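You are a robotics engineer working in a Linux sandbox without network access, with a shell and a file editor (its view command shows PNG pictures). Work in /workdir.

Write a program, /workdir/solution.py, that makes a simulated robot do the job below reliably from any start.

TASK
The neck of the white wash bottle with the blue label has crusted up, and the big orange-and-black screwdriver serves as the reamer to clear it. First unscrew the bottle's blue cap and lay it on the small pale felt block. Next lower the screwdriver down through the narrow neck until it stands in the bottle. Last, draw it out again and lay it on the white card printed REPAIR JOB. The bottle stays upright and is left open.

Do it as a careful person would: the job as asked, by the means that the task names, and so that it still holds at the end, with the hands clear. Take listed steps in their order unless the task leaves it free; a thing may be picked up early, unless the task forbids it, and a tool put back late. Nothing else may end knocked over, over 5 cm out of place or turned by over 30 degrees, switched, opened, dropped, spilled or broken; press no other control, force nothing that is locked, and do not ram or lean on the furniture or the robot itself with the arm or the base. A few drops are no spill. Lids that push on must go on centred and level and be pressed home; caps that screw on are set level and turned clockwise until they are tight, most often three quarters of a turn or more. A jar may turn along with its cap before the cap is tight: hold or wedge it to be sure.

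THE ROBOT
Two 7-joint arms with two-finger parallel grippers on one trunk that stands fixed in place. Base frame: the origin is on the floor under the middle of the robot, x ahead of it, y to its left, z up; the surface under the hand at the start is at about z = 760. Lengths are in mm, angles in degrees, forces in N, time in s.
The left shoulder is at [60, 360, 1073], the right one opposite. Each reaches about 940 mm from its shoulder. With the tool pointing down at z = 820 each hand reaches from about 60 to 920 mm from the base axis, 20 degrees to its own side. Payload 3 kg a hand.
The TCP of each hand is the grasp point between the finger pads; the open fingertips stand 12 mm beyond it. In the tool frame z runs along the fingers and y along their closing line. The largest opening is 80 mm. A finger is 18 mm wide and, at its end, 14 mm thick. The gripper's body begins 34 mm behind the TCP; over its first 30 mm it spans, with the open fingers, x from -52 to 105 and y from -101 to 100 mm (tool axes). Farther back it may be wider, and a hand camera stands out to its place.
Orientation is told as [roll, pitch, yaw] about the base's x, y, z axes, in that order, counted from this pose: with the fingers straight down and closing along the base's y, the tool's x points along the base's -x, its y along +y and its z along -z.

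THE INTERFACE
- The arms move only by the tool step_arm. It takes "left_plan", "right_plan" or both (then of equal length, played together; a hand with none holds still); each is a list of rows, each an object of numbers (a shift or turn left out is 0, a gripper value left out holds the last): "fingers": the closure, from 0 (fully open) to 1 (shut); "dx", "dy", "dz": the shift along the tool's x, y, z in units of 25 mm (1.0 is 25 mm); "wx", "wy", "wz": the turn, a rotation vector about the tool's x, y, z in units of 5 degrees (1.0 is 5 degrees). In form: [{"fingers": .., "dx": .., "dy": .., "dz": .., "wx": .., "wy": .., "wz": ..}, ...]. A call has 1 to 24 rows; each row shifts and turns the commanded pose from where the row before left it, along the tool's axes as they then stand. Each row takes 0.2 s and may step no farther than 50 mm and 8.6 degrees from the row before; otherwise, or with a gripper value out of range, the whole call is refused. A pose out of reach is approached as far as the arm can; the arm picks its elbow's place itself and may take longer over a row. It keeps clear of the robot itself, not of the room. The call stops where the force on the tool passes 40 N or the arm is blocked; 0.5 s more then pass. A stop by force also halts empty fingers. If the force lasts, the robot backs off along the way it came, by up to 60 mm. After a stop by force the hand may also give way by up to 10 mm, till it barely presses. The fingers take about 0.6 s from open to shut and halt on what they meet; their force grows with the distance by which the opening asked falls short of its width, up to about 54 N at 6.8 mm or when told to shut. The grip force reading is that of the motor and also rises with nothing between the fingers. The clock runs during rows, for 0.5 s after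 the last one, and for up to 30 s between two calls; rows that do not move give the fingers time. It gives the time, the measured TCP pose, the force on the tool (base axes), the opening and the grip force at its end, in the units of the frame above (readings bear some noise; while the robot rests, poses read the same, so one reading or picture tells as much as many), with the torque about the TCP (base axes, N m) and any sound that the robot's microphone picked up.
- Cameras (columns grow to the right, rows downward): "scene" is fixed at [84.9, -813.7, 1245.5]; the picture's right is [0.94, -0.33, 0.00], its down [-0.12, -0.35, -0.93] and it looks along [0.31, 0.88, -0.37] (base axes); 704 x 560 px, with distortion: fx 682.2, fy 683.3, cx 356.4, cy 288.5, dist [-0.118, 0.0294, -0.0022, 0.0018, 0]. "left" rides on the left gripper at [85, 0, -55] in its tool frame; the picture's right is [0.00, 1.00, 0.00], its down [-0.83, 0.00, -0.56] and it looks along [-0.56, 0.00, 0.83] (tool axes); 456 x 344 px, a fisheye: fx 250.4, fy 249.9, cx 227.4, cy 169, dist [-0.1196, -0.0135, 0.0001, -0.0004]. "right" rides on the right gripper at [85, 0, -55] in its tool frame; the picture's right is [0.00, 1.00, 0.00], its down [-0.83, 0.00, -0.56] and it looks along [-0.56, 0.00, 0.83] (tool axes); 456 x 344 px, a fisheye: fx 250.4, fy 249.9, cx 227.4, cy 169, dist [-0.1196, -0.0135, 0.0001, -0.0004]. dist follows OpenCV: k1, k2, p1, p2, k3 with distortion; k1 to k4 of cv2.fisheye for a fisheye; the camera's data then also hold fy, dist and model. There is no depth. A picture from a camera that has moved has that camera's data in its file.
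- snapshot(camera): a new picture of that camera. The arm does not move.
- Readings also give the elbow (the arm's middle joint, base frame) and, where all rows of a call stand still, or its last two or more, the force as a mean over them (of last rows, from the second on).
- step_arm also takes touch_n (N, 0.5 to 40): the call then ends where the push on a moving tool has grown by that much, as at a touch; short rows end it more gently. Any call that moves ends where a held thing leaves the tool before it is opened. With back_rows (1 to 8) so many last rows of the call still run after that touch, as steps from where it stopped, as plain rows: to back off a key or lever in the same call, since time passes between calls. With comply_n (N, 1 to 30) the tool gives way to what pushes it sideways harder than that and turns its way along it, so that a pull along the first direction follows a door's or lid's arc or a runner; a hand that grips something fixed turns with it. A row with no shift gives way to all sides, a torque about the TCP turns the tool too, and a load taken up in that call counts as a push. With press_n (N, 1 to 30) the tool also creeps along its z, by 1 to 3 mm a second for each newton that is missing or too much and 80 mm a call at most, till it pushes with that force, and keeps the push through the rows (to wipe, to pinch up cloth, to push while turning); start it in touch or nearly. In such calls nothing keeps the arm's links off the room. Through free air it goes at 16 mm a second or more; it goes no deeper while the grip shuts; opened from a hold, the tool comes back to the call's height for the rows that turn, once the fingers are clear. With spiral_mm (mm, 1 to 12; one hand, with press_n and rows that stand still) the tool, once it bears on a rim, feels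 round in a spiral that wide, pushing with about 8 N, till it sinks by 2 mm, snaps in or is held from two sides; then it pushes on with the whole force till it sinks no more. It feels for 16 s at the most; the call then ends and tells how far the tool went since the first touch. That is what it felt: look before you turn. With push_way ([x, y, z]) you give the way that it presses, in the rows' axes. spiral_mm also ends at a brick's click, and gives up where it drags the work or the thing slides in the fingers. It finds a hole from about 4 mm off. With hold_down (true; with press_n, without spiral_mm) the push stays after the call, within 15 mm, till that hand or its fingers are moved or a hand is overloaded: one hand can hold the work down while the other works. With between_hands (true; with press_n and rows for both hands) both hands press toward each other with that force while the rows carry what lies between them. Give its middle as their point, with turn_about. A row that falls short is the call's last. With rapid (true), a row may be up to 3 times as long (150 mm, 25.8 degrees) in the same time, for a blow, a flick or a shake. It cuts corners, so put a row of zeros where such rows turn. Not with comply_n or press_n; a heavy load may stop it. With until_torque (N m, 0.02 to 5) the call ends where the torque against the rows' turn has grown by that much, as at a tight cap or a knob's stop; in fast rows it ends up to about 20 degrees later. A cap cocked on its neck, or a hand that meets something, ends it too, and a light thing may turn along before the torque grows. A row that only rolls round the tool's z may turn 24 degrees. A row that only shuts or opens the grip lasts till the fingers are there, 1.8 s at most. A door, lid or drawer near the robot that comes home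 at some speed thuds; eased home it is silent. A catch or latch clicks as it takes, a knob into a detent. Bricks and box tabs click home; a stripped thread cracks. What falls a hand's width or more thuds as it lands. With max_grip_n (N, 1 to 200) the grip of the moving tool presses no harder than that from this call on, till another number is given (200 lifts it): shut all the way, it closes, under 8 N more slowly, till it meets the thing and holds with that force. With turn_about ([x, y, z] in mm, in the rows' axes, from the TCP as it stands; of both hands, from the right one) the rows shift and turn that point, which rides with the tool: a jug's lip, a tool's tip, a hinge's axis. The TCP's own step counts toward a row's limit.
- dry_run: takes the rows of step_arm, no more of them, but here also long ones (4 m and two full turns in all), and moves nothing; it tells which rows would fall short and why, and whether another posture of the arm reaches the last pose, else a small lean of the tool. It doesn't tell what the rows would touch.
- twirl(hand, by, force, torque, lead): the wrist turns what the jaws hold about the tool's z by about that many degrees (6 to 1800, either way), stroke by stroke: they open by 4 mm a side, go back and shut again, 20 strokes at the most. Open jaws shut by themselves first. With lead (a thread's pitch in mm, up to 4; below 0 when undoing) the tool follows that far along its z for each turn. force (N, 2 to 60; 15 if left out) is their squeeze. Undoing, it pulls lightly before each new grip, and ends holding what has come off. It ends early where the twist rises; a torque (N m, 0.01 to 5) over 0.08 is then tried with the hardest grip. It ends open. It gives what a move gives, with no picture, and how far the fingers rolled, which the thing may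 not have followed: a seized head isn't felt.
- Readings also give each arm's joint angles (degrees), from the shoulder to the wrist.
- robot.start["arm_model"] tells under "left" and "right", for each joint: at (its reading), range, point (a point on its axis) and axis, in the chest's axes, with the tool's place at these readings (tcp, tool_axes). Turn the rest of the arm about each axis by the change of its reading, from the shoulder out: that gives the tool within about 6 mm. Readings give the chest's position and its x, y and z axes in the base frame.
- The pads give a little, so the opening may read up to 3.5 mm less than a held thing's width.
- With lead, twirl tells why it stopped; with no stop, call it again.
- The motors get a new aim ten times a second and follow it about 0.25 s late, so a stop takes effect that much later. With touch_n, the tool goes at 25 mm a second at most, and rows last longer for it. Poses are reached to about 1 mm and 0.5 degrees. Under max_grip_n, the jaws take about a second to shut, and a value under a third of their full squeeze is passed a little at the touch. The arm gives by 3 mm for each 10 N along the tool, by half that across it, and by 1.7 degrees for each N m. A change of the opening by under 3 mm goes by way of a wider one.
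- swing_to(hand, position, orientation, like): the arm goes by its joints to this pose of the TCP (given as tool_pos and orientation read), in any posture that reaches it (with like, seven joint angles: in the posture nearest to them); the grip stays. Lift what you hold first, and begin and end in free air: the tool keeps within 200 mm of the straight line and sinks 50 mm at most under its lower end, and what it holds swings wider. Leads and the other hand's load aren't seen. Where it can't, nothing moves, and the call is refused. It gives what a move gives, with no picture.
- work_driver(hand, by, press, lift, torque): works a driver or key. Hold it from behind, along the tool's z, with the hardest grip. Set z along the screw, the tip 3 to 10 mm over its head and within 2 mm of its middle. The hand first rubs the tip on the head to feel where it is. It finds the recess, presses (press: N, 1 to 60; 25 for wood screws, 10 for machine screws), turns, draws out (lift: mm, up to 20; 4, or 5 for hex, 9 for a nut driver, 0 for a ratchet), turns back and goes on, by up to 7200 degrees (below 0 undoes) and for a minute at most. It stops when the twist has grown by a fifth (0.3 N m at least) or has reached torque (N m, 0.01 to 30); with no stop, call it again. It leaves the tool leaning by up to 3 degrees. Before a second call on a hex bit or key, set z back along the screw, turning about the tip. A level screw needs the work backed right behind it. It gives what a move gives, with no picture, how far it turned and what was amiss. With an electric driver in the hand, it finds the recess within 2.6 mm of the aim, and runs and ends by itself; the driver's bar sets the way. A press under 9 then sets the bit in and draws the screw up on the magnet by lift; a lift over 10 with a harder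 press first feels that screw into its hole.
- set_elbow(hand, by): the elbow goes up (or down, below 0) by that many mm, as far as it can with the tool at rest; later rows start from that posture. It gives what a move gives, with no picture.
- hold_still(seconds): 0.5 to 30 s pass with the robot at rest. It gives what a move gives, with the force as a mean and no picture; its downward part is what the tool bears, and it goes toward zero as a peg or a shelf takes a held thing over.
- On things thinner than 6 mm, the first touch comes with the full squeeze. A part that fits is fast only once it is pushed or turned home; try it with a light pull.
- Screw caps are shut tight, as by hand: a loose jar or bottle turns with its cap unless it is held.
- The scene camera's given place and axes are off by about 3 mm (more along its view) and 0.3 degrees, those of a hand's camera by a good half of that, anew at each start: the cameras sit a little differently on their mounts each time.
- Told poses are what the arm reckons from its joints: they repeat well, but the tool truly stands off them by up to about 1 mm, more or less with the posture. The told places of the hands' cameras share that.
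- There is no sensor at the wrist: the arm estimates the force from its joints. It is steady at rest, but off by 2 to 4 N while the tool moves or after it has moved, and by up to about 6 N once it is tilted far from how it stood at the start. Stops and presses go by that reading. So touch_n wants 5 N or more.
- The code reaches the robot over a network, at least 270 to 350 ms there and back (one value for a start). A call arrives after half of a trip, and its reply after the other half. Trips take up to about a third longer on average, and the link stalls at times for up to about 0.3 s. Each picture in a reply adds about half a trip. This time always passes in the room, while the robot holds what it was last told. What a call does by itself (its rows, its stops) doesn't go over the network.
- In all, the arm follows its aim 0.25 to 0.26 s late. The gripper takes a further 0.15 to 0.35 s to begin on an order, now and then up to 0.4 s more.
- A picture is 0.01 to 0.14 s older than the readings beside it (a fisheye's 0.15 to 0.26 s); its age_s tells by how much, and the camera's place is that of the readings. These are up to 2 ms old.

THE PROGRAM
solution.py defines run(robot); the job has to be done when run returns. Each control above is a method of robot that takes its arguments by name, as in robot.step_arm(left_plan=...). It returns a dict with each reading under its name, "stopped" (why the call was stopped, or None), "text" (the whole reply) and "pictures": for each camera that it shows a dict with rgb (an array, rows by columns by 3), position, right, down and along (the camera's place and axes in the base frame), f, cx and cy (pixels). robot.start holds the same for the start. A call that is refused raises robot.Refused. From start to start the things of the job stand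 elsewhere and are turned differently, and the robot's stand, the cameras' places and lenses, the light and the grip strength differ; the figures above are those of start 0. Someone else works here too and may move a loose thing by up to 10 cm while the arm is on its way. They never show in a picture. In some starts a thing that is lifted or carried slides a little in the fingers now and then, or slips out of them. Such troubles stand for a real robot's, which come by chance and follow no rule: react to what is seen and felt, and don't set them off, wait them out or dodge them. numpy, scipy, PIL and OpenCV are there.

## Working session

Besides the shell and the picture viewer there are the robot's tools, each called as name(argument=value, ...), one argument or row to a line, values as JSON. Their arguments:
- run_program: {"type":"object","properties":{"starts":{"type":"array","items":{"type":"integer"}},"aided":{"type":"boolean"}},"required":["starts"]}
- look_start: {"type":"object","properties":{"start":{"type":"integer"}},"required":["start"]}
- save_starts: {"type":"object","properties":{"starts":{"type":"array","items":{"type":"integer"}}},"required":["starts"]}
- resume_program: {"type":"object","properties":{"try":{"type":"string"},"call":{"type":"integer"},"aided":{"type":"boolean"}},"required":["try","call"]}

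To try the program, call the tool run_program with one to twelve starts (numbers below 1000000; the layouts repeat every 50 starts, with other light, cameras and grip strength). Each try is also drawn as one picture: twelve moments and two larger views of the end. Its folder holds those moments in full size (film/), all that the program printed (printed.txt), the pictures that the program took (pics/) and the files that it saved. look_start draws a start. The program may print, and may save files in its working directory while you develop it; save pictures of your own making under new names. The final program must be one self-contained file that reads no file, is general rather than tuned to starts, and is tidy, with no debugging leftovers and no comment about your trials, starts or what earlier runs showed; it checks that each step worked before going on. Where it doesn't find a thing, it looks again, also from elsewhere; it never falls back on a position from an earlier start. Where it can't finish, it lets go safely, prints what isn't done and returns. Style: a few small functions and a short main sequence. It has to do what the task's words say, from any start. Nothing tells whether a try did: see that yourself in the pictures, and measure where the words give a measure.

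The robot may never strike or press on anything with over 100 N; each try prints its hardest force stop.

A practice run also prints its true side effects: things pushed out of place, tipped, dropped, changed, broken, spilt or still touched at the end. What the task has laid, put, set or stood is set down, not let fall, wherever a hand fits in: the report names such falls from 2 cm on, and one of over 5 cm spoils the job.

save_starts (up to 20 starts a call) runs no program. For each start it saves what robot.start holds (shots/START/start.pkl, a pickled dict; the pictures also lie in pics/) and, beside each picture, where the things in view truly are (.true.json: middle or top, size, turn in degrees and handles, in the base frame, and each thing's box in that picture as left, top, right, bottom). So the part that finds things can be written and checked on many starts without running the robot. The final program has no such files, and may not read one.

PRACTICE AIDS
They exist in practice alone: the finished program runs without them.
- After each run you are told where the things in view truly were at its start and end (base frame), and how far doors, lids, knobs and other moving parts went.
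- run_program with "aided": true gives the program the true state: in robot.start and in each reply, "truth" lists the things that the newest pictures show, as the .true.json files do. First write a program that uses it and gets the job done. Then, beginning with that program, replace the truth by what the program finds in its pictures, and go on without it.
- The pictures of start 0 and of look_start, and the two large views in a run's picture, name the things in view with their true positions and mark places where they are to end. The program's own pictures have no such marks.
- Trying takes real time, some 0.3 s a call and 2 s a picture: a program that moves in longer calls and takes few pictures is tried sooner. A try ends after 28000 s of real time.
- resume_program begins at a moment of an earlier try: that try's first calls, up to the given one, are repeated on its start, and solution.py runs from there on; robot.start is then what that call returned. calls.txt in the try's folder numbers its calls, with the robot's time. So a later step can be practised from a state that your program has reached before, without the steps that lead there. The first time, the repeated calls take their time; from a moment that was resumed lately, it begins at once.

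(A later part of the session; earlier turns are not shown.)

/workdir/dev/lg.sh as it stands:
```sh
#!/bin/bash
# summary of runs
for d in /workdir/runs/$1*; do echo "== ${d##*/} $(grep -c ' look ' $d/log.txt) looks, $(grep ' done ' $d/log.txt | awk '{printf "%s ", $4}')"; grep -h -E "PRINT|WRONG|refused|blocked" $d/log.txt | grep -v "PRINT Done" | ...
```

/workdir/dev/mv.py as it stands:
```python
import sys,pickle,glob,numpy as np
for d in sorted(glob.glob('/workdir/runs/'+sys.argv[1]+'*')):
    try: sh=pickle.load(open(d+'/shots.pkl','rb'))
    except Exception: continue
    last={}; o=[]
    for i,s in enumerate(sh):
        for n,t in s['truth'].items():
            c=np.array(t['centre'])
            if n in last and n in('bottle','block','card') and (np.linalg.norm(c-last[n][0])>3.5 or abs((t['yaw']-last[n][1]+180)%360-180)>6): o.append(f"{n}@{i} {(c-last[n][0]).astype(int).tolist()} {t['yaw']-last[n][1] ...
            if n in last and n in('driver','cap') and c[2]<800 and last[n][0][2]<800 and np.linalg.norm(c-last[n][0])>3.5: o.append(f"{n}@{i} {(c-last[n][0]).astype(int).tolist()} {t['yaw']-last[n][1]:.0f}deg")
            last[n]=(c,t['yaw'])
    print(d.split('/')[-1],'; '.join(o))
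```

run_program(
  starts=[102,107,108,109,110,111,112,113,114,115,116,117],
  aided=true,
)

```text
start 102: the program ran to its end; ended at 287 s after 123 calls; force stops 0; side effects: none; picture: runs/021_start102/film.png
truly, at the start (base frame, mm): board wash bottle middle [327.0, 142.0, 839.0], turned 144.0 degrees; felt polishing block middle [329.0, 328.0, 772.0], turned 22.0 degrees; cross screwdriver middle [420.0, 200.0, 775.0], turned 90.0 degrees; wash bottle top [327.0, 142.0, 764.0], turned 144.0 degrees; index card middle [331.0, -3.0, 761.0], turned -82.0 degrees; curing box lid middle [580.0, 390.0, 836.0], turned to -0.0 degrees (shut 0.0, open 105.0); ultrasonic bath lid middle [579.0, 120.0, 883.0], turned to -0.0 degrees (shut 0.0, open 105.0); clear glass guard middle [425.0, 400.0, 769.0], turned 87.0 degrees; gold phone middle [425.0, 400.0, 764.0], turned 87.0 degrees; curing box key middle [516.0, 360.0, 785.0], slid to -0.0 (shut 0.0, open 2.0); white UV curing box middle [580.0, 390.0, 794.0], turned 90.0 degrees; toothbrush middle [440.0, 600.0, 768.0], turned 90.0 degrees; blue screen heater middle [580.0, -150.0, 800.0], turned 90.0 degrees; battery charger key middle [533.0, 600.0, 782.0], slid to -0.0 (shut 0.0, open 2.0); blue bottle cap middle [327.0, 142.0, 913.0], turned 144.0 degrees; screen heater key middle [503.0, -180.0, 788.0], slid to -0.0 (shut 0.0, open 2.0)
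truly, at the end (base frame, mm): board wash bottle middle [327.0, 139.0, 839.0], turned 144.0 degrees; felt polishing block middle [329.0, 328.0, 772.0], turned 21.0 degrees; cross screwdriver middle [322.0, 9.0, 775.0], turned 116.0 degrees; wash bottle top [327.0, 139.0, 764.0], turned 144.0 degrees; index card middle [331.0, -3.0, 761.0], turned -82.0 degrees; ports drawer middle [727.0, -476.0, 944.0], slid to 0.0 (shut 0.0, open 95.0); mics drawer middle [727.0, -393.0, 944.0], slid to 0.0 (shut 0.0, open 95.0)
truly, parts that move: curing box lid turns from 0 (shut) to 105 (open) degrees: -0 at the start, -0 to -0 on the way, -0 at the end; ultrasonic bath lid turns from 0 (shut) to 105 (open) degrees: -0 at the start, -0 to -0 on the way, -0 at the end; curing box key slides from 0 (shut) to 2 (open) mm: -0 at the start, -0 to -0 on the way, -0 at the end; battery charger key slides from 0 (shut) to 2 (open) mm: -0 at the start, -0 to -0 on the way, -0 at the end; screen heater key slides from 0 (shut) to 2 (open) mm: -0 at the start, -0 to -0 on the way, -0 at the end; ultrasonic bath key slides from 0 (shut) to 2 (open) mm: -0 at the start, -0 to -0 on the way, -0 at the end; ports drawer slides from 0 (shut) to 95 (open) mm: 0 at the start, 0 to 0 on the way, 0 at the end; mics drawer slides from 0 (shut) to 95 (open) mm: 0 at the start, 0 to 0 on the way, 0 at the end
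While trying to stand the screwdriver in the bottle: the right hand met something on its way to the driver.
Done.

start 107: the program ran to its end; ended at 216 s after 101 calls; force stops 0; side effects: none; picture: runs/021_start107/film.png
truly, at the start (base frame, mm): board wash bottle middle [387.0, 1.0, 839.0], turned -102.0 degrees; felt polishing block middle [401.0, 125.0, 772.0], turned 154.0 degrees; cross screwdriver middle [470.0, 150.0, 775.0], turned 90.0 degrees; wash bottle top [387.0, 1.0, 764.0], turned -102.0 degrees; index card middle [385.0, -120.0, 761.0], turned 90.0 degrees; ultrasonic bath lid middle [629.0, 70.0, 883.0], turned to -0.0 degrees (shut 0.0, open 105.0); blue screen heater middle [630.0, -200.0, 800.0], turned 90.0 degrees; screen heater key middle [553.0, -230.0, 788.0], slid to -0.0 (shut 0.0, open 2.0); mics drawer middle [777.0, -444.0, 944.0], slid to 0.0 (shut 0.0, open 95.0); curing box lid middle [630.0, 340.0, 836.0], turned to -0.0 degrees (shut 0.0, open 105.0); blue screen heater plug middle [873.0, -200.0, 860.0], turned -90.0 degrees; steel ultrasonic bath middle [630.0, 70.0, 820.0], turned 90.0 degrees; blue screen heater cord middle [799.0, -192.0, 775.0]; blue bottle cap middle [387.0, 1.0, 913.0], turned -102.0 degrees; curing box key middle [566.0, 310.0, 785.0], slid to -0.0 (shut 0.0, open 2.0); white UV curing box middle [630.0, 340.0, 794.0], turned 90.0 degrees
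truly, at the end (base frame, mm): board wash bottle middle [387.0, 0.0, 839.0], turned -103.0 degrees; felt polishing block middle [401.0, 125.0, 772.0], turned 154.0 degrees; cross screwdriver middle [393.0, -102.0, 775.0], turned 65.0 degrees; wash bottle top [387.0, 0.0, 764.0], turned -103.0 degrees; index card middle [385.0, -120.0, 761.0], turned 90.0 degrees; mics drawer middle [777.0, -444.0, 944.0], slid to 0.0 (shut 0.0, open 95.0)
truly, parts that move: ultrasonic bath lid turns from 0 (shut) to 105 (open) degrees: -0 at the start, -0 to -0 on the way, -0 at the end; screen heater key slides from 0 (shut) to 2 (open) mm: -0 at the start, -0 to -0 on the way, -0 at the end; mics drawer slides from 0 (shut) to 95 (open) mm: 0 at the start, 0 to 0 on the way, 0 at the end; curing box lid turns from 0 (shut) to 105 (open) degrees: -0 at the start, -0 to -0 on the way, -0 at the end; curing box key slides from 0 (shut) to 2 (open) mm: -0 at the start, -0 to -0 on the way, -0 at the end; ultrasonic bath key slides from 0 (shut) to 2 (open) mm: -0 at the start, -0 to -0 on the way, -0 at the end; battery charger key slides from 0 (shut) to 2 (open) mm: -0 at the start, -0 to -0 on the way, -0 at the end; cameras drawer slides from 0 (shut) to 95 (open) mm: 0 at the start, 0 to 0 on the way, 0 at the end
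Done.

start 108: the program ran to its end; ended at 266 s after 117 calls; force stops 0; side effects: none; picture: runs/021_start108/film.png
truly, at the start (base frame, mm): board wash bottle middle [466.0, -20.0, 839.0], turned 69.0 degrees; felt polishing block middle [345.0, 365.0, 772.0], turned 77.0 degrees; cross screwdriver middle [454.0, 210.0, 775.0], turned -21.0 degrees; wash bottle top [466.0, -20.0, 764.0], turned 69.0 degrees; index card middle [385.0, -70.0, 761.0], turned 90.0 degrees; ultrasonic bath lid middle [629.0, 120.0, 883.0], turned to -0.0 degrees (shut 0.0, open 105.0); blue bottle cap middle [466.0, -20.0, 913.0], turned 69.0 degrees; steel ultrasonic bath middle [630.0, 120.0, 820.0], turned 90.0 degrees; ultrasonic bath key middle [576.0, 90.0, 787.0], slid to -0.0 (shut 0.0, open 2.0); mics drawer middle [777.0, -393.0, 944.0], slid to 0.0 (shut 0.0, open 95.0); curing box lid middle [630.0, 390.0, 836.0], turned to -0.0 degrees (shut 0.0, open 105.0); blue screen heater middle [630.0, -150.0, 800.0], turned 90.0 degrees; curing box key middle [566.0, 360.0, 785.0], slid to -0.0 (shut 0.0, open 2.0); screen heater key middle [553.0, -180.0, 788.0], slid to -0.0 (shut 0.0, open 2.0); clear glass guard middle [475.0, 400.0, 769.0], turned 87.0 degrees; white UV curing box middle [630.0, 390.0, 794.0], turned 90.0 degrees
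truly, at the end (base frame, mm): board wash bottle middle [467.0, -20.0, 839.0], turned 74.0 degrees; felt polishing block middle [345.0, 365.0, 772.0], turned 77.0 degrees; cross screwdriver middle [400.0, -56.0, 774.0], turned 56.0 degrees; wash bottle top [467.0, -20.0, 764.0], turned 74.0 degrees; index card middle [385.0, -70.0, 761.0], turned 90.0 degrees; ports drawer middle [777.0, -476.0, 944.0], slid to 0.0 (shut 0.0, open 95.0)
truly, parts that move: ultrasonic bath lid turns from 0 (shut) to 105 (open) degrees: -0 at the start, -0 to -0 on the way, -0 at the end; ultrasonic bath key slides from 0 (shut) to 2 (open) mm: -0 at the start, -0 to -0 on the way, -0 at the end; mics drawer slides from 0 (shut) to 95 (open) mm: 0 at the start, 0 to 0 on the way, 0 at the end; curing box lid turns from 0 (shut) to 105 (open) degrees: -0 at the start, -0 to -0 on the way, -0 at the end; curing box key slides from 0 (shut) to 2 (open) mm: -0 at the start, -0 to -0 on the way, -0 at the end; screen heater key slides from 0 (shut) to 2 (open) mm: -0 at the start, -0 to -0 on the way, -0 at the end; ports drawer slides from 0 (shut) to 95 (open) mm: 0 at the start, 0 to 0 on the way, 0 at the end; battery charger key slides from 0 (shut) to 2 (open) mm: -0 at the start, -0 to -0 on the way, -0 at the end
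Done.

start 109: the program ran to its end; ended at 273 s after 124 calls; force stops 0; side effects: none; picture: runs/021_start109/film.png
truly, at the start (base frame, mm): board wash bottle middle [398.0, 203.0, 839.0], turned 136.0 degrees; felt polishing block middle [376.0, 384.0, 772.0], turned -122.0 degrees; cross screwdriver middle [470.0, 150.0, 775.0], turned 90.0 degrees; wash bottle top [398.0, 203.0, 764.0], turned 136.0 degrees; index card middle [461.0, -60.0, 761.0], turned -176.0 degrees; blue bottle cap middle [398.0, 203.0, 913.0], turned 136.0 degrees; curing box lid middle [630.0, 340.0, 836.0], turned to -0.0 degrees (shut 0.0, open 105.0); clear glass guard middle [475.0, 350.0, 769.0], turned 87.0 degrees; gold phone middle [475.0, 350.0, 764.0], turned 87.0 degrees; ultrasonic bath lid middle [629.0, 70.0, 883.0], turned to -0.0 degrees (shut 0.0, open 105.0); curing box key middle [566.0, 310.0, 785.0], slid to -0.0 (shut 0.0, open 2.0); toothbrush middle [490.0, 550.0, 768.0], turned 90.0 degrees; white UV curing box middle [630.0, 340.0, 794.0], turned 90.0 degrees; battery charger key middle [583.0, 550.0, 782.0], slid to -0.0 (shut 0.0, open 2.0); blue screen heater middle [630.0, -200.0, 800.0], turned 90.0 degrees; black battery charger middle [630.0, 580.0, 782.0], turned 90.0 degrees
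truly, at the end (base frame, mm): board wash bottle middle [397.0, 203.0, 839.0], turned 136.0 degrees; felt polishing block middle [376.0, 384.0, 772.0], turned -122.0 degrees; cross screwdriver middle [474.0, -81.0, 778.0], turned 9.0 degrees; wash bottle top [397.0, 203.0, 764.0], turned 136.0 degrees; index card middle [461.0, -60.0, 761.0], turned -176.0 degrees; mics drawer middle [777.0, -443.0, 944.0], slid to 0.0 (shut 0.0, open 95.0)
truly, parts that move: curing box lid turns from 0 (shut) to 105 (open) degrees: -0 at the start, -0 to -0 on the way, -0 at the end; ultrasonic bath lid turns from 0 (shut) to 105 (open) degrees: -0 at the start, -0 to -0 on the way, -0 at the end; curing box key slides from 0 (shut) to 2 (open) mm: -0 at the start, -0 to -0 on the way, -0 at the end; battery charger key slides from 0 (shut) to 2 (open) mm: -0 at the start, -0 to -0 on the way, -0 at the end; ultrasonic bath key slides from 0 (shut) to 2 (open) mm: -0 at the start, -0 to -0 on the way, -0 at the end; mics drawer slides from 0 (shut) to 95 (open) mm: 0 at the start, 0 to 0 on the way, 0 at the end; screen heater key slides from 0 (shut) to 2 (open) mm: -0 at the start, -0 to -0 on the way, -0 at the end; cameras drawer slides from 0 (shut) to 95 (open) mm: 0 at the start, 0 to 0 on the way, 0 at the end
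While trying to stand the screwdriver in the bottle: the right hand did not get its grip.
While trying to draw the screwdriver out and lay it on the card: the driver slipped out of the right hand.
Done.

start 110: the program ran to its end; ended at 282 s after 119 calls; force stops 0; side effects: none; picture: runs/021_start110/film.png
truly, at the start (base frame, mm): board wash bottle middle [385.0, -131.0, 839.0], turned -27.0 degrees; felt polishing block middle [300.0, 325.0, 772.0], turned -5.0 degrees; cross screwdriver middle [392.0, 43.0, 775.0], turned 114.0 degrees; wash bottle top [385.0, -131.0, 764.0], turned -27.0 degrees; index card middle [320.0, -369.0, 761.0], turned 89.0 degrees; ultrasonic bath lid middle [579.0, 20.0, 883.0], turned to -0.0 degrees (shut 0.0, open 105.0); blue bottle cap middle [385.0, -131.0, 913.0], turned -27.0 degrees; steel ultrasonic bath middle [580.0, 20.0, 820.0], turned 90.0 degrees; ultrasonic bath key middle [526.0, -10.0, 787.0], slid to -0.0 (shut 0.0, open 2.0); mics drawer middle [727.0, -493.0, 944.0], slid to 0.0 (shut 0.0, open 95.0); ports drawer middle [727.0, -576.0, 944.0], slid to 0.0 (shut 0.0, open 95.0); steel ultrasonic bath plug middle [823.0, 20.0, 860.0], turned -90.0 degrees; steel ultrasonic bath cord middle [739.0, 29.0, 774.0]; cameras drawer middle [727.0, -493.0, 866.0], slid to 0.0 (shut 0.0, open 95.0); grey spares cabinet middle [732.0, -535.0, 880.0], turned 90.0 degrees; speakers drawer middle [727.0, -576.0, 866.0], slid to 0.0 (shut 0.0, open 95.0)
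truly, at the end (base frame, mm): board wash bottle middle [385.0, -129.0, 839.0], turned -26.0 degrees; felt polishing block middle [300.0, 325.0, 772.0], turned -5.0 degrees; cross screwdriver middle [316.0, -388.0, 777.0], turned -75.0 degrees; wash bottle top [385.0, -129.0, 764.0], turned -26.0 degrees; index card middle [320.0, -369.0, 761.0], turned 89.0 degrees; mics drawer middle [727.0, -493.0, 944.0], slid to 0.0 (shut 0.0, open 95.0); ports drawer middle [727.0, -576.0, 944.0], slid to 0.0 (shut 0.0, open 95.0)
truly, parts that move: ultrasonic bath lid turns from 0 (shut) to 105 (open) degrees: -0 at the start, -0 to -0 on the way, -0 at the end; ultrasonic bath key slides from 0 (shut) to 2 (open) mm: -0 at the start, -0 to -0 on the way, -0 at the end; mics drawer slides from 0 (shut) to 95 (open) mm: 0 at the start, 0 to 0 on the way, 0 at the end; ports drawer slides from 0 (shut) to 95 (open) mm: 0 at the start, 0 to 0 on the way, 0 at the end; cameras drawer slides from 0 (shut) to 95 (open) mm: 0 at the start, 0 to 0 on the way, 0 at the end; speakers drawer slides from 0 (shut) to 95 (open) mm: 0 at the start, 0 to 0 on the way, 0 at the end; curing box lid turns from 0 (shut) to 105 (open) degrees: -0 at the start, -0 to -0 on the way, -0 at the end; curing box key slides from 0 (shut) to 2 (open) mm: -0 at the start, -0 to -0 on the way, -0 at the end
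Done.

start 111: the program ran to its end; ended at 243 s after 108 calls; force stops 0; side effects: none; picture: runs/021_start111/film.png
truly, at the start (base frame, mm): board wash bottle middle [389.0, -4.0, 839.0], turned -90.0 degrees; felt polishing block middle [305.0, 335.0, 772.0], turned -116.0 degrees; cross screwdriver middle [420.0, 150.0, 775.0], turned 90.0 degrees; wash bottle top [389.0, -4.0, 764.0], turned -90.0 degrees; index card middle [335.0, -120.0, 761.0], turned 90.0 degrees; ultrasonic bath lid middle [579.0, 70.0, 883.0], turned to -0.0 degrees (shut 0.0, open 105.0); curing box lid middle [580.0, 340.0, 836.0], turned to -0.0 degrees (shut 0.0, open 105.0); steel ultrasonic bath middle [580.0, 70.0, 820.0], turned 90.0 degrees; blue bottle cap middle [389.0, -4.0, 913.0], turned -90.0 degrees; curing box key middle [516.0, 310.0, 785.0], slid to -0.0 (shut 0.0, open 2.0); white UV curing box middle [580.0, 340.0, 794.0], turned 90.0 degrees; mics drawer middle [727.0, -443.0, 944.0], slid to 0.0 (shut 0.0, open 95.0); ultrasonic bath key middle [526.0, 40.0, 787.0], slid to -0.0 (shut 0.0, open 2.0); steel ultrasonic bath plug middle [823.0, 70.0, 860.0], turned -90.0 degrees; blue screen heater middle [580.0, -200.0, 800.0], turned 90.0 degrees; white UV curing box plug middle [823.0, 340.0, 860.0], turned -90.0 degrees
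truly, at the end (base frame, mm): board wash bottle middle [389.0, -5.0, 839.0], turned -90.0 degrees; felt polishing block middle [305.0, 335.0, 772.0], turned -116.0 degrees; cross screwdriver middle [339.0, -135.0, 773.0], turned -89.0 degrees; wash bottle top [389.0, -5.0, 764.0], turned -90.0 degrees; index card middle [335.0, -120.0, 761.0], turned 90.0 degrees; mics drawer middle [727.0, -443.0, 944.0], slid to 0.0 (shut 0.0, open 95.0); ports drawer middle [727.0, -526.0, 944.0], slid to 0.0 (shut 0.0, open 95.0)
truly, parts that move: ultrasonic bath lid turns from 0 (shut) to 105 (open) degrees: -0 at the start, -0 to -0 on the way, -0 at the end; curing box lid turns from 0 (shut) to 105 (open) degrees: -0 at the start, -0 to -0 on the way, -0 at the end; curing box key slides from 0 (shut) to 2 (open) mm: -0 at the start, -0 to -0 on the way, -0 at the end; mics drawer slides from 0 (shut) to 95 (open) mm: 0 at the start, 0 to 0 on the way, 0 at the end; ultrasonic bath key slides from 0 (shut) to 2 (open) mm: -0 at the start, -0 to -0 on the way, -0 at the end; ports drawer slides from 0 (shut) to 95 (open) mm: 0 at the start, 0 to 0 on the way, 0 at the end; battery charger key slides from 0 (shut) to 2 (open) mm: -0 at the start, -0 to -0 on the way, -0 at the end; screen heater key slides from 0 (shut) to 2 (open) mm: -0 at the start, -0 to -0 on the way, -0 at the end
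Done.

start 112: the program ran to its end; ended at 245 s after 102 calls; force stops 0; side effects: none; picture: runs/021_start112/film.png
truly, at the start (base frame, mm): board wash bottle middle [432.0, -26.0, 839.0], turned 0.0 degrees; felt polishing block middle [384.0, 260.0, 772.0], turned -114.0 degrees; cross screwdriver middle [470.0, 150.0, 775.0], turned 90.0 degrees; wash bottle top [432.0, -26.0, 764.0], turned 0.0 degrees; index card middle [370.0, -178.0, 761.0], turned 92.0 degrees; blue bottle cap middle [432.0, -26.0, 913.0], turned 0.0 degrees; ultrasonic bath lid middle [629.0, 70.0, 883.0], turned to -0.0 degrees (shut 0.0, open 105.0); curing box lid middle [630.0, 340.0, 836.0], turned to -0.0 degrees (shut 0.0, open 105.0); blue screen heater middle [630.0, -200.0, 800.0], turned 90.0 degrees; steel ultrasonic bath middle [630.0, 70.0, 820.0], turned 90.0 degrees; cracked screen middle [465.0, -230.0, 768.0], turned 94.0 degrees; red broken phone middle [465.0, -230.0, 763.0], turned 94.0 degrees; white UV curing box middle [630.0, 340.0, 794.0], turned 90.0 degrees; clear glass guard middle [475.0, 350.0, 769.0], turned 87.0 degrees; gold phone middle [475.0, 350.0, 764.0], turned 87.0 degrees; mics drawer middle [777.0, -443.0, 944.0], slid to 0.0 (shut 0.0, open 95.0)
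truly, at the end (base frame, mm): board wash bottle middle [432.0, -27.0, 839.0], turned 0.0 degrees; felt polishing block middle [384.0, 260.0, 772.0], turned -115.0 degrees; cross screwdriver middle [374.0, -196.0, 775.0], turned -85.0 degrees; wash bottle top [432.0, -27.0, 764.0], turned 0.0 degrees; index card middle [370.0, -178.0, 761.0], turned 92.0 degrees
truly, parts that move: ultrasonic bath lid turns from 0 (shut) to 105 (open) degrees: -0 at the start, -0 to -0 on the way, -0 at the end; curing box lid turns from 0 (shut) to 105 (open) degrees: -0 at the start, -0 to -0 on the way, -0 at the end; mics drawer slides from 0 (shut) to 95 (open) mm: 0 at the start, 0 to 0 on the way, 0 at the end; curing box key slides from 0 (shut) to 2 (open) mm: -0 at the start, -0 to -0 on the way, -0 at the end; battery charger key slides from 0 (shut) to 2 (open) mm: -0 at the start, -0 to -0 on the way, -0 at the end; ultrasonic bath key slides from 0 (shut) to 2 (open) mm: -0 at the start, -0 to -0 on the way, -0 at the end; screen heater key slides from 0 (shut) to 2 (open) mm: -0 at the start, -0 to -0 on the way, -0 at the end; cameras drawer slides from 0 (shut) to 95 (open) mm: 0 at the start, 0 to 0 on the way, 0 at the end
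Done.

start 113: the program ran to its end; ended at 308 s after 149 calls; force stops 1, the hardest at 40 N; side effects: none; picture: runs/021_start113/film.png
truly, at the start (base frame, mm): board wash bottle middle [436.0, -87.0, 839.0], turned -104.0 degrees; felt polishing block middle [326.0, 261.0, 772.0], turned -27.0 degrees; cross screwdriver middle [357.0, 160.0, 775.0], turned -163.0 degrees; wash bottle top [436.0, -87.0, 764.0], turned -104.0 degrees; index card middle [335.0, -170.0, 761.0], turned 90.0 degrees; mics drawer middle [727.0, -493.0, 944.0], slid to 0.0 (shut 0.0, open 95.0); ultrasonic bath lid middle [579.0, 20.0, 883.0], turned to -0.0 degrees (shut 0.0, open 105.0); curing box lid middle [580.0, 290.0, 836.0], turned to -0.0 degrees (shut 0.0, open 105.0); cameras drawer middle [727.0, -493.0, 866.0], slid to 0.0 (shut 0.0, open 95.0); ports drawer middle [727.0, -576.0, 944.0], slid to 0.0 (shut 0.0, open 95.0); blue screen heater middle [580.0, -250.0, 800.0], turned 90.0 degrees; grey spares cabinet middle [732.0, -535.0, 880.0], turned 90.0 degrees; white UV curing box middle [580.0, 290.0, 794.0], turned 90.0 degrees; steel ultrasonic bath middle [580.0, 20.0, 820.0], turned 90.0 degrees; white UV curing box plug middle [823.0, 290.0, 860.0], turned -90.0 degrees; curing box key middle [516.0, 260.0, 785.0], slid to -0.0 (shut 0.0, open 2.0)
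truly, at the end (base frame, mm): board wash bottle middle [435.0, -88.0, 839.0], turned -105.0 degrees; felt polishing block middle [326.0, 261.0, 772.0], turned -27.0 degrees; cross screwdriver middle [328.0, -185.0, 778.0], turned -106.0 degrees; wash bottle top [435.0, -88.0, 764.0], turned -105.0 degrees; index card middle [335.0, -170.0, 761.0], turned 90.0 degrees; mics drawer middle [727.0, -493.0, 944.0], slid to 0.0 (shut 0.0, open 95.0); ports drawer middle [727.0, -576.0, 944.0], slid to 0.0 (shut 0.0, open 95.0)
truly, parts that move: mics drawer slides from 0 (shut) to 95 (open) mm: 0 at the start, 0 to 0 on the way, 0 at the end; ultrasonic bath lid turns from 0 (shut) to 105 (open) degrees: -0 at the start, -0 to -0 on the way, -0 at the end; curing box lid turns from 0 (shut) to 105 (open) degrees: -0 at the start, -0 to -0 on the way, -0 at the end; cameras drawer slides from 0 (shut) to 95 (open) mm: 0 at the start, 0 to 0 on the way, 0 at the end; ports drawer slides from 0 (shut) to 95 (open) mm: 0 at the start, 0 to 0 on the way, 0 at the end; curing box key slides from 0 (shut) to 2 (open) mm: -0 at the start, -0 to -0 on the way, -0 at the end; ultrasonic bath key slides from 0 (shut) to 2 (open) mm: -0 at the start, -0 to -0 on the way, -0 at the end; battery charger key slides from 0 (shut) to 2 (open) mm: -0 at the start, -0 to -0 on the way, -0 at the end
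While trying to stand the screwdriver in the bottle: the left hand met something on its way to the driver.
While trying to stand the screwdriver in the bottle: a thing has moved.
Done.

start 114: the program ran to its end; ended at 242 s after 101 calls; force stops 0; side effects: none; picture: runs/021_start114/film.png
truly, at the start (base frame, mm): board wash bottle middle [365.0, 2.0, 839.0], turned 51.0 degrees; felt polishing block middle [367.0, 164.0, 772.0], turned -51.0 degrees; cross screwdriver middle [470.0, 150.0, 775.0], turned 90.0 degrees; wash bottle top [365.0, 2.0, 764.0], turned 51.0 degrees; index card middle [385.0, -120.0, 761.0], turned 90.0 degrees; blue bottle cap middle [365.0, 2.0, 913.0], turned 51.0 degrees; curing box lid middle [630.0, 340.0, 836.0], turned to -0.0 degrees (shut 0.0, open 105.0); screen heater key middle [554.0, -230.0, 788.0], slid to -0.0 (shut 0.0, open 2.0); blue screen heater middle [630.0, -200.0, 800.0], turned 90.0 degrees; cracked screen middle [465.0, -230.0, 768.0], turned 94.0 degrees; red broken phone middle [465.0, -230.0, 763.0], turned 94.0 degrees; curing box key middle [566.0, 310.0, 785.0], slid to -0.0 (shut 0.0, open 2.0); white UV curing box middle [630.0, 340.0, 794.0], turned 90.0 degrees; ultrasonic bath lid middle [629.0, 70.0, 883.0], turned to -0.0 degrees (shut 0.0, open 105.0); clear glass guard middle [475.0, 350.0, 769.0], turned 87.0 degrees; gold phone middle [475.0, 350.0, 764.0], turned 87.0 degrees
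truly, at the end (base frame, mm): board wash bottle middle [365.0, 2.0, 839.0], turned 52.0 degrees; felt polishing block middle [367.0, 164.0, 772.0], turned -51.0 degrees; cross screwdriver middle [395.0, -103.0, 775.0], turned 64.0 degrees; wash bottle top [365.0, 2.0, 764.0], turned 52.0 degrees; index card middle [385.0, -120.0, 761.0], turned 90.0 degrees
truly, parts that move: curing box lid turns from 0 (shut) to 105 (open) degrees: -0 at the start, -0 to -0 on the way, -0 at the end; screen heater key slides from 0 (shut) to 2 (open) mm: -0 at the start, -0 to -0 on the way, -0 at the end; curing box key slides from 0 (shut) to 2 (open) mm: -0 at the start, -0 to -0 on the way, -0 at the end; ultrasonic bath lid turns from 0 (shut) to 105 (open) degrees: -0 at the start, -0 to -0 on the way, -0 at the end; battery charger key slides from 0 (shut) to 2 (open) mm: -0 at the start, -0 to -0 on the way, -0 at the end; ultrasonic bath key slides from 0 (shut) to 2 (open) mm: -0 at the start, -0 to -0 on the way, -0 at the end; mics drawer slides from 0 (shut) to 95 (open) mm: 0 at the start, 0 to 0 on the way, 0 at the end; cameras drawer slides from 0 (shut) to 95 (open) mm: 0 at the start, 0 to 0 on the way, 0 at the end
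Done.

start 115: the program ran to its end; ended at 257 s after 106 calls; force stops 0; side effects: none; picture: runs/021_start115/film.png
truly, at the start (base frame, mm): board wash bottle middle [373.0, 63.0, 839.0], turned 107.0 degrees; felt polishing block middle [370.0, 260.0, 772.0], turned 105.0 degrees; cross screwdriver middle [470.0, 200.0, 775.0], turned 90.0 degrees; wash bottle top [373.0, 63.0, 764.0], turned 107.0 degrees; index card middle [439.0, -34.0, 761.0], turned 2.0 degrees; curing box lid middle [630.0, 390.0, 836.0], turned to -0.0 degrees (shut 0.0, open 105.0); ultrasonic bath lid middle [629.0, 120.0, 883.0], turned to -0.0 degrees (shut 0.0, open 105.0); curing box key middle [566.0, 360.0, 785.0], slid to -0.0 (shut 0.0, open 2.0); white UV curing box middle [630.0, 390.0, 794.0], turned 90.0 degrees; blue screen heater middle [630.0, -150.0, 800.0], turned 90.0 degrees; clear glass guard middle [475.0, 400.0, 769.0], turned 87.0 degrees; blue screen heater plug middle [873.0, -150.0, 860.0], turned -90.0 degrees; gold phone middle [475.0, 400.0, 764.0], turned 87.0 degrees; screen heater key middle [553.0, -180.0, 788.0], slid to -0.0 (shut 0.0, open 2.0); mics drawer middle [777.0, -393.0, 944.0], slid to 0.0 (shut 0.0, open 95.0); white UV curing box plug middle [873.0, 390.0, 860.0], turned -90.0 degrees
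truly, at the end (base frame, mm): board wash bottle middle [375.0, 63.0, 839.0], turned 107.0 degrees; felt polishing block middle [370.0, 260.0, 772.0], turned 105.0 degrees; cross screwdriver middle [449.0, -20.0, 773.0], turned 49.0 degrees; wash bottle top [375.0, 63.0, 764.0], turned 107.0 degrees; index card middle [438.0, -33.0, 761.0], turned 2.0 degrees; ports drawer middle [777.0, -476.0, 944.0], slid to 0.0 (shut 0.0, open 95.0)
truly, parts that move: curing box lid turns from 0 (shut) to 105 (open) degrees: -0 at the start, -0 to -0 on the way, -0 at the end; ultrasonic bath lid turns from 0 (shut) to 105 (open) degrees: -0 at the start, -0 to -0 on the way, -0 at the end; curing box key slides from 0 (shut) to 2 (open) mm: -0 at the start, -0 to -0 on the way, -0 at the end; screen heater key slides from 0 (shut) to 2 (open) mm: -0 at the start, -0 to -0 on the way, -0 at the end; mics drawer slides from 0 (shut) to 95 (open) mm: 0 at the start, 0 to 0 on the way, 0 at the end; ultrasonic bath key slides from 0 (shut) to 2 (open) mm: -0 at the start, -0 to -0 on the way, -0 at the end; battery charger key slides from 0 (shut) to 2 (open) mm: -0 at the start, -0 to -0 on the way, -0 at the end; ports drawer slides from 0 (shut) to 95 (open) mm: 0 at the start, 0 to 0 on the way, 0 at the end
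Done.

start 116: the program ran to its end; ended at 404 s after 170 calls; force stops 0; side effects: none; picture: runs/021_start116/film.png
truly, at the start (base frame, mm): board wash bottle middle [309.0, 96.0, 839.0], turned -2.0 degrees; felt polishing block middle [289.0, 333.0, 772.0], turned 71.0 degrees; cross screwdriver middle [370.0, 150.0, 775.0], turned 90.0 degrees; wash bottle top [309.0, 96.0, 764.0], turned -2.0 degrees; index card middle [295.0, -102.0, 761.0], turned 0.0 degrees; blue screen heater plug middle [773.0, -200.0, 860.0], turned -90.0 degrees; blue screen heater middle [530.0, -200.0, 800.0], turned 90.0 degrees; ultrasonic bath lid middle [529.0, 70.0, 883.0], turned to -0.0 degrees (shut 0.0, open 105.0); blue screen heater cord middle [699.0, -191.0, 775.0]; mics drawer middle [677.0, -443.0, 944.0], slid to 0.0 (shut 0.0, open 95.0); curing box lid middle [530.0, 340.0, 836.0], turned to -0.0 degrees (shut 0.0, open 105.0); steel ultrasonic bath plug middle [773.0, 70.0, 860.0], turned -90.0 degrees; steel ultrasonic bath middle [530.0, 70.0, 820.0], turned 90.0 degrees; cameras drawer middle [677.0, -443.0, 866.0], slid to 0.0 (shut 0.0, open 95.0); white UV curing box middle [530.0, 340.0, 794.0], turned 90.0 degrees; blue bottle cap middle [309.0, 96.0, 913.0], turned -2.0 degrees
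truly, at the end (base frame, mm): board wash bottle middle [309.0, 95.0, 839.0], turned -4.0 degrees; felt polishing block middle [289.0, 333.0, 772.0], turned 71.0 degrees; cross screwdriver middle [284.0, -121.0, 775.0], turned -151.0 degrees; wash bottle top [309.0, 95.0, 764.0], turned -4.0 degrees; index card middle [295.0, -102.0, 761.0], turned 0.0 degrees; mics drawer middle [677.0, -443.0, 944.0], slid to 0.0 (shut 0.0, open 95.0); ports drawer middle [677.0, -526.0, 944.0], slid to 0.0 (shut 0.0, open 95.0)
truly, parts that move: ultrasonic bath lid turns from 0 (shut) to 105 (open) degrees: -0 at the start, -0 to -0 on the way, -0 at the end; mics drawer slides from 0 (shut) to 95 (open) mm: 0 at the start, 0 to 0 on the way, 0 at the end; curing box lid turns from 0 (shut) to 105 (open) degrees: -0 at the start, -0 to -0 on the way, -0 at the end; cameras drawer slides from 0 (shut) to 95 (open) mm: 0 at the start, 0 to 0 on the way, 0 at the end; ports drawer slides from 0 (shut) to 95 (open) mm: 0 at the start, 0 to 0 on the way, 0 at the end; curing box key slides from 0 (shut) to 2 (open) mm: -0 at the start, -0 to -0 on the way, -0 at the end; battery charger key slides from 0 (shut) to 2 (open) mm: -0 at the start, -0 to -0 on the way, -0 at the end; ultrasonic bath key slides from 0 (shut) to 2 (open) mm: -0 at the start, -0 to -0 on the way, -0 at the end
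While trying to stand the screwdriver in the bottle: the driver slipped out of the left hand.
While trying to stand the screwdriver in the bottle: the driver slipped out of the left hand.
While trying to stand the screwdriver in the bottle: the driver slipped out of the left hand.
Done.

start 117: the program ran to its end; ended at 370 s after 153 calls; force stops 0; side effects: none; picture: runs/021_start117/film.png
truly, at the start (base frame, mm): board wash bottle middle [346.0, -58.0, 839.0], turned 86.0 degrees; felt polishing block middle [339.0, 25.0, 772.0], turned -165.0 degrees; cross screwdriver middle [420.0, 100.0, 775.0], turned 90.0 degrees; wash bottle top [346.0, -58.0, 764.0], turned 86.0 degrees; index card middle [303.0, -200.0, 761.0], turned -99.0 degrees; ultrasonic bath lid middle [579.0, 20.0, 883.0], turned to -0.0 degrees (shut 0.0, open 105.0); screen heater key middle [503.0, -280.0, 788.0], slid to -0.0 (shut 0.0, open 2.0); mics drawer middle [727.0, -494.0, 944.0], slid to 0.0 (shut 0.0, open 95.0); blue screen heater middle [580.0, -250.0, 800.0], turned 90.0 degrees; curing box lid middle [580.0, 290.0, 836.0], turned to -0.0 degrees (shut 0.0, open 105.0); cracked screen middle [415.0, -280.0, 768.0], turned 94.0 degrees; curing box key middle [516.0, 260.0, 785.0], slid to -0.0 (shut 0.0, open 2.0); red broken phone middle [415.0, -280.0, 763.0], turned 94.0 degrees; cameras drawer middle [727.0, -494.0, 866.0], slid to 0.0 (shut 0.0, open 95.0); ports drawer middle [727.0, -577.0, 944.0], slid to 0.0 (shut 0.0, open 95.0); white UV curing box middle [580.0, 290.0, 794.0], turned 90.0 degrees
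truly, at the end (base frame, mm): board wash bottle middle [348.0, -56.0, 839.0], turned 95.0 degrees; felt polishing block middle [339.0, 25.0, 772.0], turned -165.0 degrees; cross screwdriver middle [305.0, -199.0, 778.0], turned 79.0 degrees; wash bottle top [348.0, -56.0, 764.0], turned 95.0 degrees; index card middle [303.0, -200.0, 761.0], turned -99.0 degrees; mics drawer middle [727.0, -494.0, 944.0], slid to 0.0 (shut 0.0, open 95.0); ports drawer middle [727.0, -577.0, 944.0], slid to 0.0 (shut 0.0, open 95.0)
truly, parts that move: ultrasonic bath lid turns from 0 (shut) to 105 (open) degrees: -0 at the start, -0 to -0 on the way, -0 at the end; screen heater key slides from 0 (shut) to 2 (open) mm: -0 at the start, -0 to -0 on the way, -0 at the end; mics drawer slides from 0 (shut) to 95 (open) mm: 0 at the start, 0 to 0 on the way, 0 at the end; curing box lid turns from 0 (shut) to 105 (open) degrees: -0 at the start, -0 to -0 on the way, -0 at the end; curing box key slides from 0 (shut) to 2 (open) mm: -0 at the start, -0 to -0 on the way, -0 at the end; cameras drawer slides from 0 (shut) to 95 (open) mm: 0 at the start, 0 to 0 on the way, 0 at the end; ports drawer slides from 0 (shut) to 95 (open) mm: 0 at the start, 0 to 0 on the way, 0 at the end; ultrasonic bath key slides from 0 (shut) to 2 (open) mm: -0 at the start, -0 to -0 on the way, -0 at the end
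While trying to unscrew the cap and lay it on the felt block: the left arm cannot swing: it found no way there; nothing moved.
While trying to unscrew the cap and lay it on the felt block: the arms cannot get past each other.
Done.
```

```bash
cd /workdir; dev/lg.sh 021 170; python dev/mv.py 021
```

```text
== 021_start102 27 looks, 138.90 225.60 269.00 279.30 286.80 
 22.6 PRINT While trying to stand the screwdriver in the bottle: the right hand met something on its way to the driver.
== 021_start107 25 looks, 110.50 159.20 200.80 208.80 215.90 
== 021_start108 26 looks, 147.40 200.20 245.60 257.70 266.30 
== 021_start109 28 looks, 111.50 207.40 261.10 266.90 273.00 
 10.5 refused L it found no way there; nothing moved
 15.2 PRINT While trying to stand the screwdriver in the bottle: the right hand did not get its grip.
 22.3    WRONG driver [398.0 203.0 917.0 | -0 -178 -11] standing {'name': 'cross screwdriver', 'centre': [398.0, 209.0, 918.0], 'size': [204.0, 34.0, 31.0], 'yaw': 100.0,
 29.3 PRINT While trying to draw the screwdriver out and lay it on the card: the driver slipped out of the right hand.
== 021_start110 25 looks, 160.00 219.40 265.50 274.50 282.10 
== 021_start111 24 looks, 130.60 186.50 225.30 235.50 243.00 
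== 021_start112 24 looks, 136.10 186.80 228.00 238.30 245.00 
 20.5 refused L it found no way there; nothing moved
== 021_start113 34 looks, 130.00 236.90 291.60 301.90 307.80 
 18.5 PRINT While trying to stand the screwdriver in the bottle: the left hand met something on its way to the driver.
 25.6 PRINT While trying to stand the screwdriver in the bottle: a thing has moved.
== 021_start114 25 looks, 132.50 182.80 224.70 233.80 242.20 
== 021_start115 25 looks, 144.60 197.30 239.60 248.60 257.10 
 31.0    WRONG driver [375.0 63.0 917.0 | -0 -179 -3] standing {'name': 'cross screwdriver', 'centre': [376.0, 69.0, 917.0], 'size': [204.0, 34.0, 31.0], 'yaw': 95.0, 'ti
== 021_start116 37 looks, 154.90 313.10 384.80 397.40 403.90 
 20.4 refused R it found no way there; nothing moved
 26.1 PRINT While trying to stand the screwdriver in the bottle: the driver slipped out of the left hand.
 35.5 PRINT While trying to stand the screwdriver in the bottle: the driver slipped out of the left hand.
 41.3 PRINT While trying to stand the screwdriver in the bottle: the driver slipped out of the left hand.
 58.5 search blocked [297 -100 760]
== 021_start117 30 looks, 189.40 289.50 348.00 361.90 369.90 
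 17.3 refused L it found no way there; nothing moved
 17.3 PRINT While trying to unscrew the cap and lay it on the felt block: the left arm cannot swing: it found no way there; nothing moved.
 23.2 refused R it found no way there; nothing moved
 23.4 refused L it found no way there; nothing moved
 23.4 PRINT While trying to unscrew the cap and lay it on the felt block: the arms cannot get past each other.
 32.1 refused R it found no way there; nothing moved
 32.2 refused R it found no way there; nothing moved
 32.3 refused R it found no way there; nothing moved
 32.3 search blocked [347 -54 910]
 37.1 search blocked [370 278 775]
 38.0 refused R it found no way there; nothing moved
 38.1 refused R it found no way there; nothing moved
 38.3 refused R it found no way there; nothing moved
 38.3 search blocked [370 88 775]
021_start102 bottle@8 [0, -4, 0] 0deg; driver@14 [13, -82, 0] -4deg
021_start107 
021_start108 
021_start109 driver@13 [-8, -64, 0] 0deg
021_start110 
021_start111 
021_start112 
021_start113 
021_start114 
021_start115 
021_start116 driver@14 [-5, 46, 3] -1deg; driver@21 [31, 1, -1] 2deg
021_start117 bottle@11 [2, 0, 0] 8deg
```

```bash
cd /workdir; awk '/done open_bottle/{p=1} p' runs/021_start116/log.txt | grep -v -E "swing|err " | cut -c1-200 | head -90
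```

```text
 21.0 done open_bottle 154.90
 25.1 enter L cost 12.78 [369.9 204.9 775.1 | -124 -124 -7] gap 13.40 links 66.19 [32 13 -8 161 -24 9 -42]
 25.1 slide R [290 335 969] miss 1.31 0.29 [32 60 66 73 -54 79 -184] F [0 1 -1] 
 25.2 look 12 L t 174.20
 25.6 recognise driver 1.91 lying [370.8 150.4 773.0 | -72 -71 -68] 1
 25.7 slide L [371 205 855] miss 0.77 0.30 [31 -5 -5 164 -14 25 -51] F [-2 -1 1] 
 25.7 look 13 L t 176.80
 26.0 recognise driver 1.59 lying [370.0 149.5 773.0 | -72 -71 -68] 1
 26.1 slide L [371 204 855] miss 0.50 0.39 [32 -5 -5 164 -13 25 -52] F [-0 -1 1] 
 26.1 slide L [371 204 775] miss 1.00 0.31 [33 14 -8 160 -23 9 -44] F [0 -0 1] 
 26.1 grip left 5.00
 26.1 slide L [371 204 965] miss 0.97 0.31 [32 -25 -3 160 -9 47 -56] F [-2 0 1] stopped in row 7 (left hand): the held thing left the tool; the commanded pose is now the measured one
 26.1 PRINT While trying to stand the screwdriver in the bottle: the driver slipped out of the left hand.
 26.8 enter L cost 7.36 [378.3 149.5 1009.6 | -0 -162 -0] gap 89.33 links 72.97 [18 -15 11 143 12 69 22]
 26.8 look 14 L t 193.90
 28.1 recognise driver 0.93 lying [365.4 195.6 773.0 | -73 -70 -70] 1
 28.7 enter L cost 6.86 [329.5 331.4 1011.6 | -0 -162 -0] gap 104.56 links 72.48 [-5 -36 10 159 7 75 -1]
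 28.7 look 15 L t 198.00
 31.8 recognise driver 1.17 lying [365.7 196.2 773.0 | -74 -70 -70] 2
 34.5 enter L cost 6.58 [363.8 156.3 776.1 | 128 122 -4] gap 8.52 links 42.79 [19 15 13 161 2 2 -63]
 34.5 look 16 L t 208.00
 34.9 recognise driver 2.02 lying [365.6 195.7 773.0 | -73 -70 -69] 1
 35.0 slide L [364 156 856] miss 0.28 0.22 [18 -4 18 164 14 18 -70] F [-1 -1 1] 
 35.0 look 17 L t 210.80
 35.4 recognise driver 1.81 lying [365.6 196.0 773.0 | -73 -70 -69] 1
 35.5 slide L [364 156 776] miss 0.91 0.27 [21 15 12 161 7 2 -66] F [-0 -2 -0] 
 35.5 grip left 31.50
 35.5 slide L [364 156 966] miss 46.40 0.57 [17 -17 18 163 16 32 -71] F [-0 -1 1] stopped in row 7 (left hand): the held thing left the tool; the commanded pose is now the measured one
 35.5 PRINT While trying to stand the screwdriver in the bottle: the driver slipped out of the left hand.
 36.2 enter L cost 7.33 [373.8 196.0 1009.6 | -0 -162 -0] gap 97.14 links 72.86 [1 -21 23 146 15 71 14]
 36.2 look 18 L t 226.30
 37.8 recognise driver 1.94 lying [363.8 199.2 773.0 | -71 -72 -67] 1
 40.2 enter L cost 5.65 [364.5 169.1 775.6 | -123 -126 -6] gap 10.27 links 40.48 [30 14 -1 158 -26 12 -34]
 40.2 look 19 L t 233.40
 40.7 recognise driver 2.30 lying [364.8 198.0 773.0 | -70 -72 -67] 1
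 40.8 slide L [366 168 856] miss 0.78 0.42 [28 -3 4 161 -10 26 -46] F [-0 1 2] 
 40.8 look 20 L t 236.10
 41.2 recognise driver 2.14 lying [364.3 197.6 773.0 | -70 -72 -67] 1
 41.3 slide L [365 168 776] miss 0.34 0.29 [31 14 -1 158 -24 12 -34] F [-1 1 1] 
 41.3 grip left 29.50
 41.3 slide L [365 168 966] miss 31.82 0.43 [29 -18 5 160 -5 41 -51] F [-1 -1 -1] stopped in row 7 (left hand): the held thing left the tool; the commanded pose is now the measured one
 41.3 PRINT While trying to stand the screwdriver in the bottle: the driver slipped out of the left hand.
 42.0 enter L cost 7.23 [372.6 197.6 1009.6 | -0 -162 -0] gap 97.24 links 72.85 [1 -21 23 147 15 71 13]
 42.0 look 21 L t 250.40
 43.5 recognise driver 1.05 lying [393.0 199.9 773.0 | -67 -74 -64] 1
 46.2 enter L cost 7.41 [389.9 179.6 775.0 | 119 131 -4] gap 9.71 links 59.02 [19 16 10 159 10 3 -66]
 46.3 look 22 L t 259.10
 46.7 recognise driver 2.15 lying [393.5 198.1 773.0 | -67 -74 -64] 1
 46.8 slide L [390 178 855] miss 0.91 0.24 [19 -2 10 162 12 18 -66] F [-2 0 -1] 
 46.8 look 23 L t 261.60
 47.1 recognise driver 1.90 lying [393.5 198.2 773.0 | -68 -74 -64] 1
 47.2 slide L [390 178 855] miss 0.78 0.23 [19 -2 10 162 12 18 -66] F [-1 0 -0] 
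 47.2 slide L [390 178 775] miss 0.85 0.34 [20 16 9 159 10 3 -66] F [-1 0 1] 
 47.2 grip left 26.80
 47.2 slide L [390 178 965] miss 0.73 0.34 [19 -21 9 159 10 41 -65] F [-2 0 -1] 
 47.8 enter R cost 8.40 [227.5 63.9 1129.5 | -162 -29 -56] gap 73.71 links 72.54 [47 -32 27 148 -25 40 -111]
 47.9 look 24 R t 277.20
 48.1 recognise bottle 1.50 open [310.3 93.6 760.0 | 0 0 180] 1
 49.0 enter L cost 1.97 [311.0 94.3 937.0 | 100 41 -102] gap 12.38 links 63.10 [5 19 10 141 60 99 -161]
 49.0 slide R [228 64 1129] miss 1.11 0.41 [48 -32 26 148 -26 41 -110] F [-2 2 -0] 
 49.1 enter R cost 6.35 [354.3 -0.8 1118.0 | -137 87 33] gap 39.92 links 72.80 [12 -23 27 136 41 65 -95]
 49.2 slide L [311 94 1059] miss 0.49 0.32 [4 -0 9 144 64 109 -148] F [5 -4 -1] 
 49.2 look 25 R t 295.90
 49.3 recognise bottle 2.08 open [307.8 95.6 760.0 | -0 -0 -90] 1
 49.4 look 26 L t 295.90
 49.4 gauge L [311.5 93.5 1038.3 | -165 -68 -0] 0.44 hold [20.2 0.9 -0.1 | 1 92 -1] was [20.0 0.0 0.7 | 0 91 0]
 49.4    true {'centre': [316.0, 95.0, 1039.0], 'size': [204.0, 34.0, 31.0], 'yaw': -1.0, 'tilt': 87, 'foot_top_z': [936.0, 1142.0], 'handles': [[313.0, 96.0, 1096.0]]}
 49.5 slide L [309 94 1059] miss 0.89 0.28 [4 -0 9 144 64 110 -149] F [4 -5 -3] 
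 49.5 look 27 R t 298.30
 49.6 recognise bottle 2.06 open [307.9 95.7 760.0 | -0 -0 -90] 1
 49.6 look 28 L t 298.30
 49.7 gauge L [310.2 93.6 1039.7 | 171 55 0] 0.45 hold [19.6 0.7 -0.6 | 8 91 7] was [20.2 0.9 -0.1 | 1 92 -1]
 49.7    true {'centre': [315.0, 95.0, 1040.0], 'size': [204.0, 34.0, 31.0], 'yaw': -19.0, 'tilt': 86, 'foot_top_z': [937.0, 1143.0], 'handles': [[311.0, 96.0, 1096.0]]}
 49.7 slide L [308 94 1059] miss 0.75 0.20 [4 -6 8 151 71 105 -148] F [6 -4 -4] 
 49.7 slide L [308 94 943] miss 2.38 0.12 [5 15 9 147 68 97 -163] F [6 -5 -4] 
 49.7 slide L [308 94 924] miss 12.60 0.15 [5 16 9 147 68 96 -164] F [6 -3 -2] stopped in row 7 (left hand): the force on the tool changed by as much as was asked; the commanded pose now lies on the r
 49.7 lower left True -0.43
 49.7 slide L [338 134 937] miss 0.72 0.26 [1 18 5 143 62 100 -163] F [4 -5 -2] 
 49.7 look 29 R t 313.10
 50.1 recognise driver 1.99 standing [306.8 96.9 917.0 | -127 127 3] 1
 50.1 done stand_driver 313.10
 52.6 enter R cost 4.27 [307.6 95.6 967.0 | -40 -97 -32] gap 12.00 links 73.01 [24 16 16 130 76 78 35]
 52.6 slide L [311 94 1102] miss 0.99 0.32 [4 -6 9 144 66 113 -142] F [4 -4 -2] 
 52.7 look 30 R t 330.30
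 53.6 recognise driver 2.12 standing [308.6 95.1 917.0 | 166 -69 -1] 2
 53.6 slide R [352 53 967] miss 0.59 0.21 [20 17 13 128 70 82 36] F [-0 -1 -1] 
 53.7 look 31 R t 333.20
 54.5 recognise driver 2.19 standing [309.6 93.4 917.0 | 166 -69 0] 2
 54.5 slide R [352 52 967] miss 0.75 0.17 [20 16 13 128 69 82 37] F [-2 -0 -2] 
 54.5 slide R [310 94 967] miss 1.14 0.17 [24 15 17 130 75 76 37] F [-1 -1 -3] 
```

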